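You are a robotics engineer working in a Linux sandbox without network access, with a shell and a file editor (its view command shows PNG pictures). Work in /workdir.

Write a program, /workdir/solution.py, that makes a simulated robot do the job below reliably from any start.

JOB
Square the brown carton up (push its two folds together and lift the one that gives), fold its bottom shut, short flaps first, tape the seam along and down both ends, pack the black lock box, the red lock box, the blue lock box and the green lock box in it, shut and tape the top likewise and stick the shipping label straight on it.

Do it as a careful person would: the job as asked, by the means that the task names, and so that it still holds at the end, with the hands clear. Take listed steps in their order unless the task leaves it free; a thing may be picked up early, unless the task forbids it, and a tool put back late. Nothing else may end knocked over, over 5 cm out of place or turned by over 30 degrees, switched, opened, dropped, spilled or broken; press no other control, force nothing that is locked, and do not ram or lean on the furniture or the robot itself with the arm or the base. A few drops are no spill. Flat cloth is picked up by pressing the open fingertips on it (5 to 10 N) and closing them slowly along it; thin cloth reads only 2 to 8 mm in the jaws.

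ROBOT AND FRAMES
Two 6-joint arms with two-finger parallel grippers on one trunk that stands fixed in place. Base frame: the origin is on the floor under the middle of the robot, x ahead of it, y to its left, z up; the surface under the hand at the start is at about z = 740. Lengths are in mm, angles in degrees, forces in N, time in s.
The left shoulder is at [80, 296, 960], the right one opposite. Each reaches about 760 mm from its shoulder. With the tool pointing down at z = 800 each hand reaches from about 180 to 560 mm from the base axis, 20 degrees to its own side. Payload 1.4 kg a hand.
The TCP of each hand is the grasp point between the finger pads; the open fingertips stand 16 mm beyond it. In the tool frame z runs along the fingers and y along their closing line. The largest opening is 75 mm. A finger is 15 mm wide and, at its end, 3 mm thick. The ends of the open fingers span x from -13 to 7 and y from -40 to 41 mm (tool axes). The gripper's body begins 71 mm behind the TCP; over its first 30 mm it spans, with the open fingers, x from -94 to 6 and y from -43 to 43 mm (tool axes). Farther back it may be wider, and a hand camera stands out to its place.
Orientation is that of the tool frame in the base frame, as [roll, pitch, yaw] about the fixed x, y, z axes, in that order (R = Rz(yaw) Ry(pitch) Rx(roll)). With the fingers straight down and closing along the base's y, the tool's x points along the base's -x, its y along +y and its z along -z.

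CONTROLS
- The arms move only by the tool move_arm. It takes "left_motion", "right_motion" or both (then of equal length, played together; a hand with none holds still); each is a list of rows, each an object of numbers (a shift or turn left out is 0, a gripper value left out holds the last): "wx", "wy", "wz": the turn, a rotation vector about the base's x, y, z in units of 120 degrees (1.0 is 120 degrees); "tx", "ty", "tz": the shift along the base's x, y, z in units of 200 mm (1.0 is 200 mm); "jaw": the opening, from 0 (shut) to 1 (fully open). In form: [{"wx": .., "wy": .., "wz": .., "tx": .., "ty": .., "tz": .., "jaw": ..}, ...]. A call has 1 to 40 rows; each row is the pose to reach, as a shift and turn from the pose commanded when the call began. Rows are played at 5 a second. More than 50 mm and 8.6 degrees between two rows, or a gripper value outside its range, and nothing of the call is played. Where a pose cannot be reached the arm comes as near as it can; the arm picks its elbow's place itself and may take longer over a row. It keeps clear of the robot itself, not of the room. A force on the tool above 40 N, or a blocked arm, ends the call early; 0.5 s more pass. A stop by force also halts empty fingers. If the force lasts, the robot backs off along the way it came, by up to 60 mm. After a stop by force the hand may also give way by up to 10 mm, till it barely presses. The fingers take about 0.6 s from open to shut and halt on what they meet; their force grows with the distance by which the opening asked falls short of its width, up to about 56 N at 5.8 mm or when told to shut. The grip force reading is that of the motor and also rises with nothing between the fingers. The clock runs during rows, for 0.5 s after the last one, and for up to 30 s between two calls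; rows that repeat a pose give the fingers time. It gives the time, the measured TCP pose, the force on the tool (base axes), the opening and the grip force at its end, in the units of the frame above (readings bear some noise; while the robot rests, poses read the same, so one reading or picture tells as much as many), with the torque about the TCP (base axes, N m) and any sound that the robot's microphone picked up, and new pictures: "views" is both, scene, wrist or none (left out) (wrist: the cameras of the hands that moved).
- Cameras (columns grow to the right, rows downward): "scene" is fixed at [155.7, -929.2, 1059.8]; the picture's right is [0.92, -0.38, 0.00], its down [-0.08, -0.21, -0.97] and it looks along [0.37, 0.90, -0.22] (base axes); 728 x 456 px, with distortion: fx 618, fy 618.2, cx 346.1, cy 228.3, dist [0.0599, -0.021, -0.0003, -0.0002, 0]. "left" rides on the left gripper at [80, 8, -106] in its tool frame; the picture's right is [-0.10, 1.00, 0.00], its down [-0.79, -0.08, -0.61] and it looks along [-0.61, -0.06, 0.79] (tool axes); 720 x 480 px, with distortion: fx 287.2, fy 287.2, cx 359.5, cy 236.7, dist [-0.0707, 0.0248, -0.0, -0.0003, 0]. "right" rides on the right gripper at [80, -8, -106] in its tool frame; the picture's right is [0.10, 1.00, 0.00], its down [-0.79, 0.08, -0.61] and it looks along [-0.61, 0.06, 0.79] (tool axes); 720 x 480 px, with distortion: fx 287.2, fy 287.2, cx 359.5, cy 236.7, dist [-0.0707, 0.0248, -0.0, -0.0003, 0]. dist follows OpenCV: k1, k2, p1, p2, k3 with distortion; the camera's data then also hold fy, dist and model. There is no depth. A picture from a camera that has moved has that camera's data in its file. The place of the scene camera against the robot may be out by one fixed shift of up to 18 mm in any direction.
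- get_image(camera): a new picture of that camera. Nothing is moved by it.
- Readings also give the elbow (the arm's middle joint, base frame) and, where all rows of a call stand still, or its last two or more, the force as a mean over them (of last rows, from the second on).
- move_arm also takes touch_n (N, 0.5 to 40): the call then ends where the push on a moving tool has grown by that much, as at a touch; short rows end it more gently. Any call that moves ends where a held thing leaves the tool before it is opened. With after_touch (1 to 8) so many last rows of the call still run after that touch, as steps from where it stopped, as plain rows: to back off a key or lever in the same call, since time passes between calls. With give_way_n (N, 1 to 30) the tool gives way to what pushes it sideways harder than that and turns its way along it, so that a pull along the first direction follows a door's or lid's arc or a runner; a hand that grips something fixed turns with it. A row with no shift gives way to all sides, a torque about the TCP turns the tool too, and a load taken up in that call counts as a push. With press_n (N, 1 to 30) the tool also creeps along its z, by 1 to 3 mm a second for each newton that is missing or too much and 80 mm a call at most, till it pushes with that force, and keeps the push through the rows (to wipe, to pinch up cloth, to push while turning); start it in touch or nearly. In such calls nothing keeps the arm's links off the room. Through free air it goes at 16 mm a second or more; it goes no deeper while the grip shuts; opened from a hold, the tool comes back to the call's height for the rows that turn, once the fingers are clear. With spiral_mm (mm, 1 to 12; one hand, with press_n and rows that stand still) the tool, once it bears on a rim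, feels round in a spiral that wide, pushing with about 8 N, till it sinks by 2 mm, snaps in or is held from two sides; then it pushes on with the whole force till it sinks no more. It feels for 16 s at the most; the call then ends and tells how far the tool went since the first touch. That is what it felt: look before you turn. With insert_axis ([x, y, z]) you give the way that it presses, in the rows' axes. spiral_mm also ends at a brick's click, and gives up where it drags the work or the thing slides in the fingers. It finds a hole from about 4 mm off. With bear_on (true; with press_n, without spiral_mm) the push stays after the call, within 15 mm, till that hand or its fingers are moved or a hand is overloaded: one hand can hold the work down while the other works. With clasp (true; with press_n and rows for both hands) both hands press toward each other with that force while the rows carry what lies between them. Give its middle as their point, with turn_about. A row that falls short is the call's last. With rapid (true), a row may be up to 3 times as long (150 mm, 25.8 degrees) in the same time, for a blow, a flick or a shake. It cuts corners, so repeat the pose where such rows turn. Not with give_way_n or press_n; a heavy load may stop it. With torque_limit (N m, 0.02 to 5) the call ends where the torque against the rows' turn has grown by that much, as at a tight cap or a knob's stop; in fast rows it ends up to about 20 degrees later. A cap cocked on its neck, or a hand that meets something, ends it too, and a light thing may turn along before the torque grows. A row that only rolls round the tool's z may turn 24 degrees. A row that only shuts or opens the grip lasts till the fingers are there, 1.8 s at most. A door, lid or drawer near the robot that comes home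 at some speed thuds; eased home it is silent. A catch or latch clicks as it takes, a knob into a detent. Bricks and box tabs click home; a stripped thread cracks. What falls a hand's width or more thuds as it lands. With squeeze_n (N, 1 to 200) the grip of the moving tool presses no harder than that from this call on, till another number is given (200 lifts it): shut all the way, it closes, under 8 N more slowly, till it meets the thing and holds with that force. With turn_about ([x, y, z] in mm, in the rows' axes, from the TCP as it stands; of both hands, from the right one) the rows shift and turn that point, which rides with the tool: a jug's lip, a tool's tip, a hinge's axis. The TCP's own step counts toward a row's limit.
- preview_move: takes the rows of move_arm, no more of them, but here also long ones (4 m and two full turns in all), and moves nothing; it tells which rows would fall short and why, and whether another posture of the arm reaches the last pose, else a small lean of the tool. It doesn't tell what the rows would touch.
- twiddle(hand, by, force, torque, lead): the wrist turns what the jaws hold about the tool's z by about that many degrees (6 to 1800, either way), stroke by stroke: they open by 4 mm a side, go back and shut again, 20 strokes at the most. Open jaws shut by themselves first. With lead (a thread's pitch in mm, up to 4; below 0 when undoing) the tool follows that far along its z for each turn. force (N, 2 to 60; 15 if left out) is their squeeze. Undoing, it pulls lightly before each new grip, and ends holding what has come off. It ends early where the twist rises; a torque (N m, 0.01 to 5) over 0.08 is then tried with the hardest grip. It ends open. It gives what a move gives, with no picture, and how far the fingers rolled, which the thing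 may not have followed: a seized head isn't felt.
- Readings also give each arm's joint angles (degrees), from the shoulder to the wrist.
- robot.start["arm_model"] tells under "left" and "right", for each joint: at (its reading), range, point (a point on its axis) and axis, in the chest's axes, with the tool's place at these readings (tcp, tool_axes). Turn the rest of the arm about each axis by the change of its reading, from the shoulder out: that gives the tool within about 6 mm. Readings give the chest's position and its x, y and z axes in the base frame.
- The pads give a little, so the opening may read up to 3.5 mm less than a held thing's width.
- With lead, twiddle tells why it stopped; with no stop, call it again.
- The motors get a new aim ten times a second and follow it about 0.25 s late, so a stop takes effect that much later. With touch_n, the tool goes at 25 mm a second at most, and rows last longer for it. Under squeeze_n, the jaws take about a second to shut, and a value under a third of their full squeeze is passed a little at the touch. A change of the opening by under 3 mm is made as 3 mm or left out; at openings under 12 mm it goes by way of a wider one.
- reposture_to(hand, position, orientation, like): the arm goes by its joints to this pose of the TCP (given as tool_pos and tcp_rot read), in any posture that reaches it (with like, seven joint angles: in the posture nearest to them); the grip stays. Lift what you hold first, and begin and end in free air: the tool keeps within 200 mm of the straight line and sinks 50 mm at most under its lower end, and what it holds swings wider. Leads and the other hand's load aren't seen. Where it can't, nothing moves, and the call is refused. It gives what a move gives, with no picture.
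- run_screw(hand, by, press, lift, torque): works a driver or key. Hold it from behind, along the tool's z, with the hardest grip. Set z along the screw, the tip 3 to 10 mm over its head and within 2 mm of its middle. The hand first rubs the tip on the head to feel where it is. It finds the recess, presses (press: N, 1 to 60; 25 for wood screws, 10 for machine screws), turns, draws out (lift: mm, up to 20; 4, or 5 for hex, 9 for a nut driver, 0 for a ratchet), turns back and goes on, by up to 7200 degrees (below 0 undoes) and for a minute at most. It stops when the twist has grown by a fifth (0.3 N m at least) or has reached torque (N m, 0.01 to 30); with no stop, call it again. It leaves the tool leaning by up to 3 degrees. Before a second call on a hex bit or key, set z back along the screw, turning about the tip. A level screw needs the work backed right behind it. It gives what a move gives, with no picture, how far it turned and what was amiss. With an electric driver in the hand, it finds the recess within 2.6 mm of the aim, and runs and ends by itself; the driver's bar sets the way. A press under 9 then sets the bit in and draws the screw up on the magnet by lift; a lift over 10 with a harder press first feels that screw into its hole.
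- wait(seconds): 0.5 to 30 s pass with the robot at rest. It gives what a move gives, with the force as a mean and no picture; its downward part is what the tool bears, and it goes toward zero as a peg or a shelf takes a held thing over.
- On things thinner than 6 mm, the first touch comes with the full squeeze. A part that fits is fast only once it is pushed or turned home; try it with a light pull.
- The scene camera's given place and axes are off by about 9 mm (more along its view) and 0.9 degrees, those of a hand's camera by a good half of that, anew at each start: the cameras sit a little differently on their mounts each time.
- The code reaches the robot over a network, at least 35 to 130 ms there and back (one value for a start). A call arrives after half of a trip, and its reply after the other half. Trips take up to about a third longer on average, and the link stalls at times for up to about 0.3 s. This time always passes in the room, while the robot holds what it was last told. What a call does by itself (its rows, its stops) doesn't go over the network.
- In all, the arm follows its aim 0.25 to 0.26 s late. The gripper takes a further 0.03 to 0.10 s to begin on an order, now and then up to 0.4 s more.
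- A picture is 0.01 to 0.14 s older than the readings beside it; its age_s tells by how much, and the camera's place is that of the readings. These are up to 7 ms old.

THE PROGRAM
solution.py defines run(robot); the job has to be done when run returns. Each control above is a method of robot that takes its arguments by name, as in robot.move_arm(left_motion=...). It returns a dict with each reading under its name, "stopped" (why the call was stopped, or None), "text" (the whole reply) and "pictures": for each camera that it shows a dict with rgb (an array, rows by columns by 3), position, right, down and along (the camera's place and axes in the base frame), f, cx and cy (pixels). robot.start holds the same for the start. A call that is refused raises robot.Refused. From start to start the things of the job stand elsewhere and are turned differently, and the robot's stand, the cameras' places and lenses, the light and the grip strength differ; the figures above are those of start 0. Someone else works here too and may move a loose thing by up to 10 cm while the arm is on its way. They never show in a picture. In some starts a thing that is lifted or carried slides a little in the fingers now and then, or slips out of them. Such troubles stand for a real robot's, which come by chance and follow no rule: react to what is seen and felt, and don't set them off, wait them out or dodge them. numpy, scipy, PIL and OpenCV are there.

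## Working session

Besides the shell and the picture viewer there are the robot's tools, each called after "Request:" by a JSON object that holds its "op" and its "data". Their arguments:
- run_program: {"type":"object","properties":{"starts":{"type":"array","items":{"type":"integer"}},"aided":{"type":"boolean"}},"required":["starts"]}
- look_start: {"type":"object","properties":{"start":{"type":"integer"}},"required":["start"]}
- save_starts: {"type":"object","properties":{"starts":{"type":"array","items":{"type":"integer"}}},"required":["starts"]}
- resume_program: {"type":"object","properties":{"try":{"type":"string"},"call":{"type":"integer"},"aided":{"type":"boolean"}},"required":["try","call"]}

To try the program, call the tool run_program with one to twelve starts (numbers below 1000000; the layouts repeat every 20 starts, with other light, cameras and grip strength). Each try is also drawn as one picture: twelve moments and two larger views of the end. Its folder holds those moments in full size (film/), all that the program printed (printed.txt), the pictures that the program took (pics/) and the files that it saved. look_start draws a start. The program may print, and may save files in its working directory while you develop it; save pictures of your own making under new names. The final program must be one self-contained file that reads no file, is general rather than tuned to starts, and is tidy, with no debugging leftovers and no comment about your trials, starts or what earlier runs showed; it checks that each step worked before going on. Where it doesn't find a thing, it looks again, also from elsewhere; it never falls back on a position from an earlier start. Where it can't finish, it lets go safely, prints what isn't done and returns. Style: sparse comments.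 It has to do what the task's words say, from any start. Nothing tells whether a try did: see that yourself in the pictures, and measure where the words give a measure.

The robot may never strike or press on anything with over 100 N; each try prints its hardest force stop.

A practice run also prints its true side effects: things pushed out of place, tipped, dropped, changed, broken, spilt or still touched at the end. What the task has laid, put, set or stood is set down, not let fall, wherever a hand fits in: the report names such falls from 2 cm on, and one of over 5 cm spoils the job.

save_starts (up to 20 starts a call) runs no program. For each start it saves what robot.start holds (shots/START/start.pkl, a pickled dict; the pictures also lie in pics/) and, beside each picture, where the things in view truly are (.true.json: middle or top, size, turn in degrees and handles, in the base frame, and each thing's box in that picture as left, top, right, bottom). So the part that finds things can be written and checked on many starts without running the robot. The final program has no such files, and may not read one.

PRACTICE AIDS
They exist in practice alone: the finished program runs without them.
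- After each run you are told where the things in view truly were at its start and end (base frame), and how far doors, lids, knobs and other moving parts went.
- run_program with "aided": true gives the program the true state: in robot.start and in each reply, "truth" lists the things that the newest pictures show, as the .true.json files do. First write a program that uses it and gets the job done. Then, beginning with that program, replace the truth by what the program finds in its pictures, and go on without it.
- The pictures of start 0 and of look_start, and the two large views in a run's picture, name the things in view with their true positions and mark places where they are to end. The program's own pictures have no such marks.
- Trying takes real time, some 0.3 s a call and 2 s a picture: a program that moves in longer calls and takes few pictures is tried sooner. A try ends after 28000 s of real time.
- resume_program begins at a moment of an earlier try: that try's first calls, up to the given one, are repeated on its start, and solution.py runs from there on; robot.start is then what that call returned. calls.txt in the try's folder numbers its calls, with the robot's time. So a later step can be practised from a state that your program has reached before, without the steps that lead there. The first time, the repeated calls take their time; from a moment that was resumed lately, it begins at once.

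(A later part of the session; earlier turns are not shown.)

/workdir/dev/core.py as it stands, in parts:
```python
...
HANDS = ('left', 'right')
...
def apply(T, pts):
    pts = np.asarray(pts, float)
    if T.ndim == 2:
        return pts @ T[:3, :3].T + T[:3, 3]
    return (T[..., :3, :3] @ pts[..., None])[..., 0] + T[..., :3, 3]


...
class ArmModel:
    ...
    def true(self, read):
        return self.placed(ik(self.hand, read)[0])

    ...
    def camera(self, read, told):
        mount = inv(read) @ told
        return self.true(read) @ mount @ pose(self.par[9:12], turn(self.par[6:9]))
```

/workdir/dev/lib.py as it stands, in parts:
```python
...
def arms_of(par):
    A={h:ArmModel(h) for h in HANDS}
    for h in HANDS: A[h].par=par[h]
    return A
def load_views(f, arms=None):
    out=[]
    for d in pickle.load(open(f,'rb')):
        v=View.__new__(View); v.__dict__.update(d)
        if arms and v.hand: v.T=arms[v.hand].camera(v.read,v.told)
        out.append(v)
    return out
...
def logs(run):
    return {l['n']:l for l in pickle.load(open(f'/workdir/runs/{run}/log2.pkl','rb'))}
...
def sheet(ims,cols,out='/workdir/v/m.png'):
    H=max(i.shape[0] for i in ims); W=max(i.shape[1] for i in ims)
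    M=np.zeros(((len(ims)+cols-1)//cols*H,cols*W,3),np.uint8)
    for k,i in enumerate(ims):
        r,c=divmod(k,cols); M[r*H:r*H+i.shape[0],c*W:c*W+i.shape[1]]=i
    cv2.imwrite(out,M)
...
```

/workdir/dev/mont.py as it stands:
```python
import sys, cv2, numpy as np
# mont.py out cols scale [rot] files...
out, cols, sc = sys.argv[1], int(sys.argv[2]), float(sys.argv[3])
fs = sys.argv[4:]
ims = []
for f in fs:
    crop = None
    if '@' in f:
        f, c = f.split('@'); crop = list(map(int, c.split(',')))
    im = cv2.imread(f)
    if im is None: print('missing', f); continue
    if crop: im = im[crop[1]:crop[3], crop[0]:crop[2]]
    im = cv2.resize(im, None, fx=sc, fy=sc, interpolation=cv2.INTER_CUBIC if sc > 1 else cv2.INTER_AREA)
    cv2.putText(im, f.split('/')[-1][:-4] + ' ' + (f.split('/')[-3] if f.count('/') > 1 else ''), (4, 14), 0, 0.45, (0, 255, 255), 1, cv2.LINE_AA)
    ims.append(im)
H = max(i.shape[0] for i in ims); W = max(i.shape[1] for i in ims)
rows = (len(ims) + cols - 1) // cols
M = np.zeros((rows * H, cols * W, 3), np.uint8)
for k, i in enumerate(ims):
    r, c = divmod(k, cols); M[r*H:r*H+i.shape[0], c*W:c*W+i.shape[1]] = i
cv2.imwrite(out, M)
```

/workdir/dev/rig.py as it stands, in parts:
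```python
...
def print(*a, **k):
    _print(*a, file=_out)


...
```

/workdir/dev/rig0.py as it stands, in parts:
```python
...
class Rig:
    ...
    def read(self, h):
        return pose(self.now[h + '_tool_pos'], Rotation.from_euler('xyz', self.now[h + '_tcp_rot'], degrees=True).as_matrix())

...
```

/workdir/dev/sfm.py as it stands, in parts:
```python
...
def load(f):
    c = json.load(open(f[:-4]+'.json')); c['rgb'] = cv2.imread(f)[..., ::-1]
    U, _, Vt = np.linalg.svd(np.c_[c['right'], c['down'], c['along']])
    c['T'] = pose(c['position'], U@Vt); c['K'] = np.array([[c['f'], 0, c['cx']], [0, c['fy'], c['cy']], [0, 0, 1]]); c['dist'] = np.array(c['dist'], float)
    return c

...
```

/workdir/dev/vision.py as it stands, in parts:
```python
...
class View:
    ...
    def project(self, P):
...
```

View /workdir/start0/pics/000_scene.png

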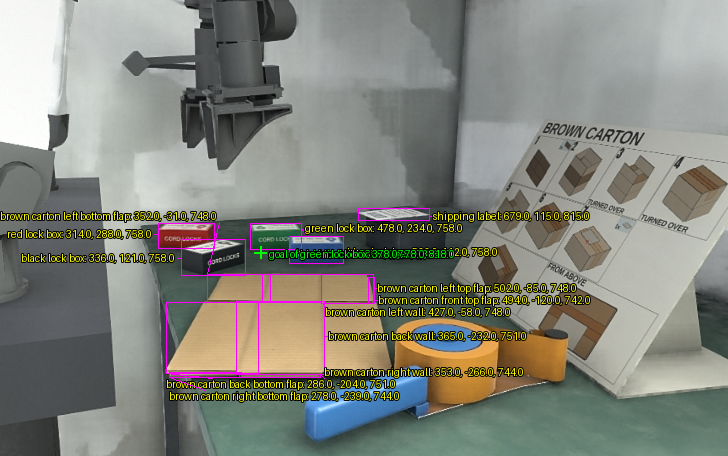

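Request:
{"op": "run_program", "data": {"starts": [0], "aided": true}}

```text
start 0: the program ran to its end; ended at 63 s after 14 calls; force stops 0; side effects: none; picture: runs/062_start0/film.png
truly, at the start (base frame, mm): brown carton middle [415.0, -91.0, 742.0], turned -110.0 degrees; black lock box middle [336.0, 121.0, 758.0], turned -149.0 degrees; brown carton inside top [378.0, -78.0, 818.0], turned -110.0 degrees; red lock box middle [314.0, 288.0, 758.0], turned 158.0 degrees; blue lock box middle [522.0, 112.0, 758.0], turned 165.0 degrees; green lock box middle [478.0, 234.0, 758.0], turned -9.0 degrees; shipping label middle [679.0, 115.0, 815.0], turned -83.0 degrees; brown carton front bottom flap middle [336.0, -63.0, 742.0], turned to 0.0 degrees (shut 90.0, open 0.0); brown carton left bottom flap middle [352.0, -31.0, 748.0], turned to 0.0 degrees (shut 90.0, open 0.0); brown carton back bottom flap middle [286.0, -204.0, 751.0], turned to 0.0 degrees (shut 90.0, open 0.0); brown carton left wall middle [427.0, -58.0, 748.0], turned to 2.0 degrees (shut 90.0, open 0.0); brown carton back wall middle [365.0, -232.0, 751.0], turned to 178.0 degrees (shut 90.0, open 0.0); brown carton right bottom flap middle [278.0, -239.0, 744.0], turned to -0.0 degrees (shut 90.0, open 0.0); brown carton right wall middle [353.0, -266.0, 744.0], turned to 2.0 degrees (shut 90.0, open 0.0); brown carton left top flap middle [502.0, -85.0, 748.0], turned to 0.0 degrees (shut 90.0, open 0.0); brown carton front top flap middle [494.0, -120.0, 742.0], turned to 0.0 degrees (shut 90.0, open 0.0)
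truly, at the end (base frame, mm): brown carton middle [415.0, -91.0, 742.0], turned -110.0 degrees; black lock box middle [336.0, 121.0, 758.0], turned -149.0 degrees; brown carton inside top [378.0, -78.0, 818.0], turned -110.0 degrees; red lock box middle [314.0, 288.0, 758.0], turned 158.0 degrees; blue lock box middle [522.0, 112.0, 758.0], turned 165.0 degrees; green lock box middle [478.0, 234.0, 758.0], turned -9.0 degrees; shipping label middle [679.0, 115.0, 815.0], turned -83.0 degrees; brown carton back wall middle [365.0, -232.0, 751.0], turned to 178.0 degrees (shut 90.0, open 0.0); brown carton back bottom flap middle [286.0, -204.0, 751.0], turned to 0.0 degrees (shut 90.0, open 0.0); brown carton right wall middle [353.0, -266.0, 744.0], turned to 2.0 degrees (shut 90.0, open 0.0); brown carton right bottom flap middle [278.0, -239.0, 744.0], turned to -0.0 degrees (shut 90.0, open 0.0); brown carton back top flap middle [444.0, -261.0, 751.0], turned to 0.0 degrees (shut 90.0, open 0.0); brown carton right top flap middle [428.0, -293.0, 744.0], turned to -0.0 degrees (shut 90.0, open 0.0); brown carton front bottom flap middle [336.0, -63.0, 742.0], turned to 0.0 degrees (shut 90.0, open 0.0); brown carton left wall middle [427.0, -58.0, 748.0], turned to 2.0 degrees (shut 90.0, open 0.0); brown carton left bottom flap middle [352.0, -31.0, 748.0], turned to 0.0 degrees (shut 90.0, open 0.0)
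truly, parts that move: brown carton front bottom flap turns from 90 (shut) to 0 (open) degrees: 0 at the start, 0 to 0 on the way, 0 at the end; brown carton left bottom flap turns from 90 (shut) to 0 (open) degrees: 0 at the start, 0 to 0 on the way, 0 at the end; brown carton back bottom flap turns from 90 (shut) to 0 (open) degrees: 0 at the start, 0 to 0 on the way, 0 at the end; brown carton left wall turns from 90 (shut) to 0 (open) degrees: 2 at the start, 2 to 2 on the way, 2 at the end; brown carton back wall turns from 90 (shut) to 0 (open) degrees: 178 at the start, 178 to 178 on the way, 178 at the end; brown carton right bottom flap turns from 90 (shut) to 0 (open) degrees: -0 at the start, -0 to -0 on the way, -0 at the end; brown carton right wall turns from 90 (shut) to 0 (open) degrees: 2 at the start, 2 to 2 on the way, 2 at the end; brown carton left top flap turns from 90 (shut) to 0 (open) degrees: 0 at the start, 0 to 0 on the way, 0 at the end
```

```bash
cd /workdir; cat runs/062_start0/out.txt | cut -c1-600; cat runs/062_start0/printed.txt | tail -5; F=$(ls runs/062_start0/c0*_right.png); python3 dev/mont.py v/m.png 4 0.5 $F; cat dev/chk2.py
```

```text
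resumed 0 0.0
0.8458929004119214 650 [ 99. 110.  87. 120. 159.  68. 168. 118. 149.  41. 196. 139.  90. 173. 113.  99. 186. 155.  64. 201. 143. 149.  61. 148. 108. 106. 163.  78.] ['black lock box', 'blue lock box', 'blue tape gun', 'green lock box', 'label feeder', 'red lock box', 'shipping label']
exec(open('/workdir/dev/lib.py').read())
np.set_printoptions(precision=2)
ims=[]
for s in (0,1,11):
    V=load_views(f'runs/004_start{s}/views.pkl')
    A={h:ArmModel(h) for h in HANDS}
    r=calibrate(V,A); P=r['points']
    print(s,'slack rms',np.sqrt((r['slack']**2).mean(0)), r['fit'], r['levelled'])
    for i,h in enumerate(HANDS):
        print(h,A[h].par); 
        print('   mean tcp err',np.mean([A[h].true(v.read)[:3,3]-v.read[:3,3] for v in V if v.hand==h],0), 'first', [A[h].true(v.read)[:3,3]-v.read[:3,3] for v in V if v.hand==h][0])
    print(r['doubt'][0])
    for n,t in truth0(s).items():
        if 'lock' in n or 'label' in n or n=='brown carton':
            m=np.linalg.norm(P[:,:2]-t['centre'][:2],axis=1)<60
            if m.sum(): print(n,m.sum(),np.median(P[m],0),t['centre'][:2],t['foot_top_z'][1])
    pickle.dump({h:A[h].par for h in HANDS},open(f'dev/cal{s}.pkl','wb'))
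```

View /workdir/v/m.png

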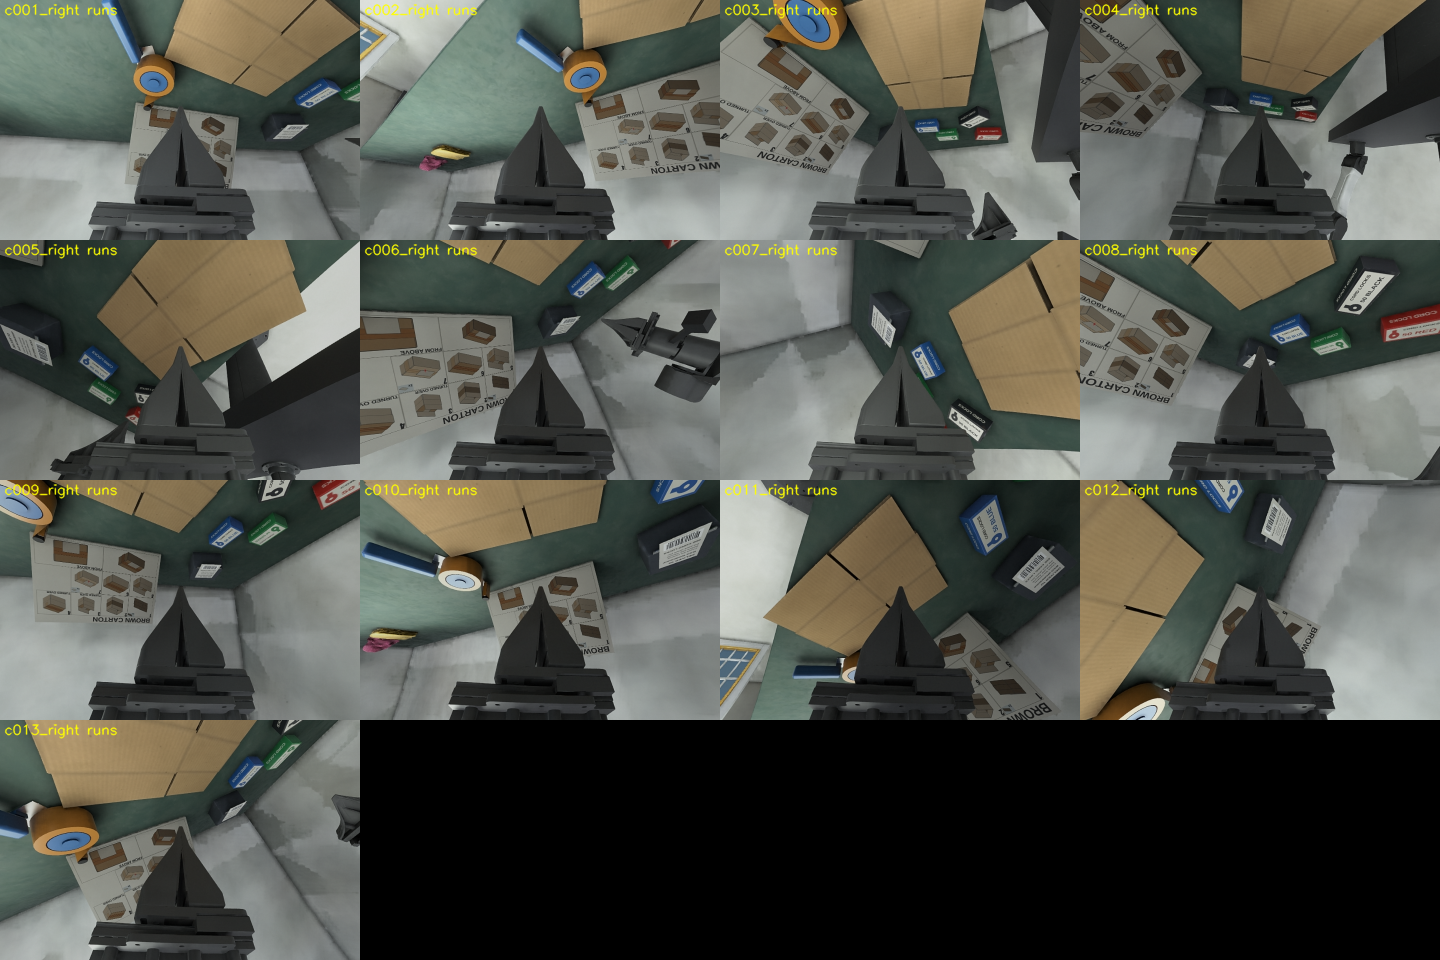

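```bash
cd /workdir; cat > /tmp/a.py <<'E'
exec(open('/workdir/dev/lib.py').read())
run=sys.argv[1]
V=load_views(f'runs/{run}/views.pkl'); L=logs(run); l=L[max(L)]
A=arms_of({h:l['arms'][h]['par'] for h in HANDS})
np.set_printoptions(precision=2)
for h in HANDS: print(h,A[h].par)
S=pickle.load(open(f'runs/{run}/seen.pkl','rb'))
ims=[]
for h in HANDS:
    W=[v for v in V if v.hand==h]
    I=np.array([v.rgb for v in W[1:]],np.float32)
    sd=np.clip(I.std(0).mean(-1)*5,0,255).astype(np.uint8)
    im=cv2.cvtColor(sd,cv2.COLOR_GRAY2BGR); o=W[0].rgb[...,::-1].copy()
    for v,img,w in((W[1],im,0),(W[0],o,75)):
        v.T=A[h].camera(v.read,v.told); T=A[h].true(v.read)
        for s in (1,-1):
            u=v.project(apply(T,[[6.5,s*(w/2+1.5),16.5],[-7,s*(w/2+1.5),16.5]])); print(h,w,u.ravel())
            for p in u: cv2.circle(img,(p*16).astype(int),12,(0,0,255),-1,cv2.LINE_AA,4)
    ims+= [cv2.resize(im[180:300,240:480],None,fx=3,fy=3,interpolation=cv2.INTER_CUBIC),cv2.resize(o[180:300,240:480],None,fx=3,fy=3,interpolation=cv2.INTER_CUBIC)]
sheet(ims,2)
print(S['blue tape gun']); print(S['label feeder']); print(S['shipping label'])
E
python3 /tmp/a.py 062_start0
```

```text
left [ -0.04   0.02   0.64   1.72   2.13  -0.88  -0.08  -0.03   0.03  -0.78  -2.18   9.65   0.     0.06   0.05   0.42   1.06   1.06   0.14  -1.36   0.     9.21 -10.24  -3.16]
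right [  0.87  -0.45   0.67  -7.21  -0.45   1.69   0.48   0.18   0.2   -0.46  -3.21   3.54   0.     0.06   0.     0.27   0.91   1.04  -0.33  -0.62   0.   -19.65 -10.66   3.23]
left 0 [361.92 204.58 364.48 228.01]
left 0 [355.48 205.12 358.41 228.49]
left 75 [442.62 195.96 440.51 220.16]
left 75 [275.97 210.1  283.27 232.74]
right 0 [363.43 211.52 360.62 233.88]
right 0 [357.23 211.02 354.76 233.44]
right 75 [438.72 217.68 431.96 239.24]
right 75 [278.39 204.85 280.3  227.85]
{'name': 'blue tape gun', 'centre': [460.0, -417.0, 769.0], 'size': [307.0, 125.0, 58.0], 'yaw': 14.0, 'tilt': 0, 'foot_top_z': [740.0, 798.0], 'handles': [[374.0, -457.0, 769.0]]}
{'name': 'label feeder', 'centre': [705.0, 118.0, 777.0], 'size': [120.0, 118.0, 75.0], 'yaw': -83.0, 'tilt': 0, 'foot_top_z': [740.0, 815.0]}
{'name': 'shipping label', 'centre': [679.0, 115.0, 815.0], 'size': [76.0, 114.0, 0.0], 'yaw': -83.0, 'tilt': 0, 'foot_top_z': [814.0, 816.0]}
```

View /workdir/v/m.png

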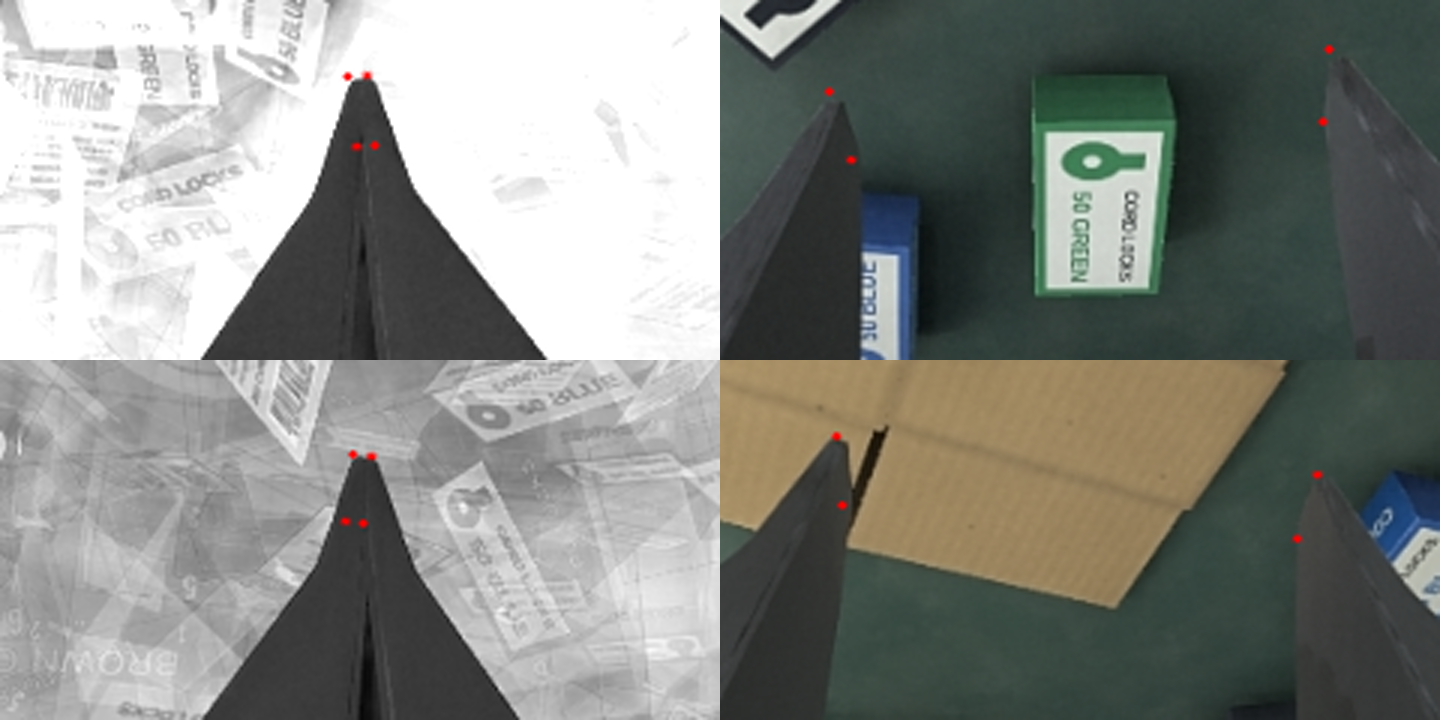

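```bash
cd /workdir; python3 dev/mont.py v/m.png 4 0.6 $(for i in $(seq 0 19); do echo shots/$i/pics/000_scene.png; done); python3 - <<'E'
import pickle
L=pickle.load(open('/workdir/dev/layouts.pkl','rb'))
for s in range(20):
    T=L[s]; o=[]
    for n,t in T.items():
        if 'leaflet' in n or 'gun' in n or 'feeder' in n or n=='brown carton' or n=='shipping label': o.append(f"{n.split()[-1]} {t['centre'][:2]} {t.get('yaw')}" + (str(t['size'])+str(t['centre'][2]) if 'leaflet' in n else ''))
    print(s,*o,sep=' | ')
E
```

```text
0 | carton [415.0, -91.0] -110.0 | label [679.0, 115.0] -83.0
1 | carton [470.0, -23.0] -82.0 | label [630.0, 228.0] -102.0 | gun [391.0, -359.0] 5.0
2 | carton [384.0, -91.0] -90.0 | label [625.0, 130.0] -90.0
3 | carton [449.0, -12.0] -90.0 | label [691.0, 159.0] -93.0
4 | carton [309.0, -85.0] -95.0 | label [622.0, 162.0] -58.0
5 | carton [379.0, -85.0] -77.0 | label [682.0, 259.0] -101.0
6 | carton [355.0, -82.0] -91.0 | label [636.0, 149.0] -98.0
7 | carton [523.0, -95.0] -87.0 | label [693.0, 87.0] -74.0
8 | carton [354.0, -147.0] -62.0 | label [624.0, 54.0] -89.0
9 | carton [350.0, -153.0] -64.0 | label [675.0, 123.0] -112.0
10 | carton [430.0, -65.0] -90.0 | label [625.0, 180.0] -90.0
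11 | carton [377.0, -212.0] -144.0 | label [709.0, -85.0] -144.0 | leaflet [544.0, -434.0] -153.0[420.0, 193.0, 265.0]873.0
12 | carton [413.0, -37.0] -66.0 | label [673.0, 209.0] -86.0
13 | label [650.0, 90.0] -87.0
14 | carton [326.0, -115.0] -80.0 | label [651.0, 146.0] -67.0
15 | carton [423.0, -126.0] -96.0 | label [669.0, 205.0] -83.0 | feeder [695.0, 208.0] -83.0
16 | carton [283.0, -119.0] -82.0 | label [461.0, 264.0] -117.0 | feeder [484.0, 253.0] -117.0
17 | carton [409.0, -91.0] -93.0 | label [640.0, 121.0] -82.0
18 | carton [480.0, -115.0] -90.0 | label [675.0, 130.0] -90.0
19 | carton [327.0, -166.0] -119.0 | label [676.0, -105.0] -145.0 | leaflet [537.0, -563.0] -145.0[420.0, 193.0, 265.0]873.0
```

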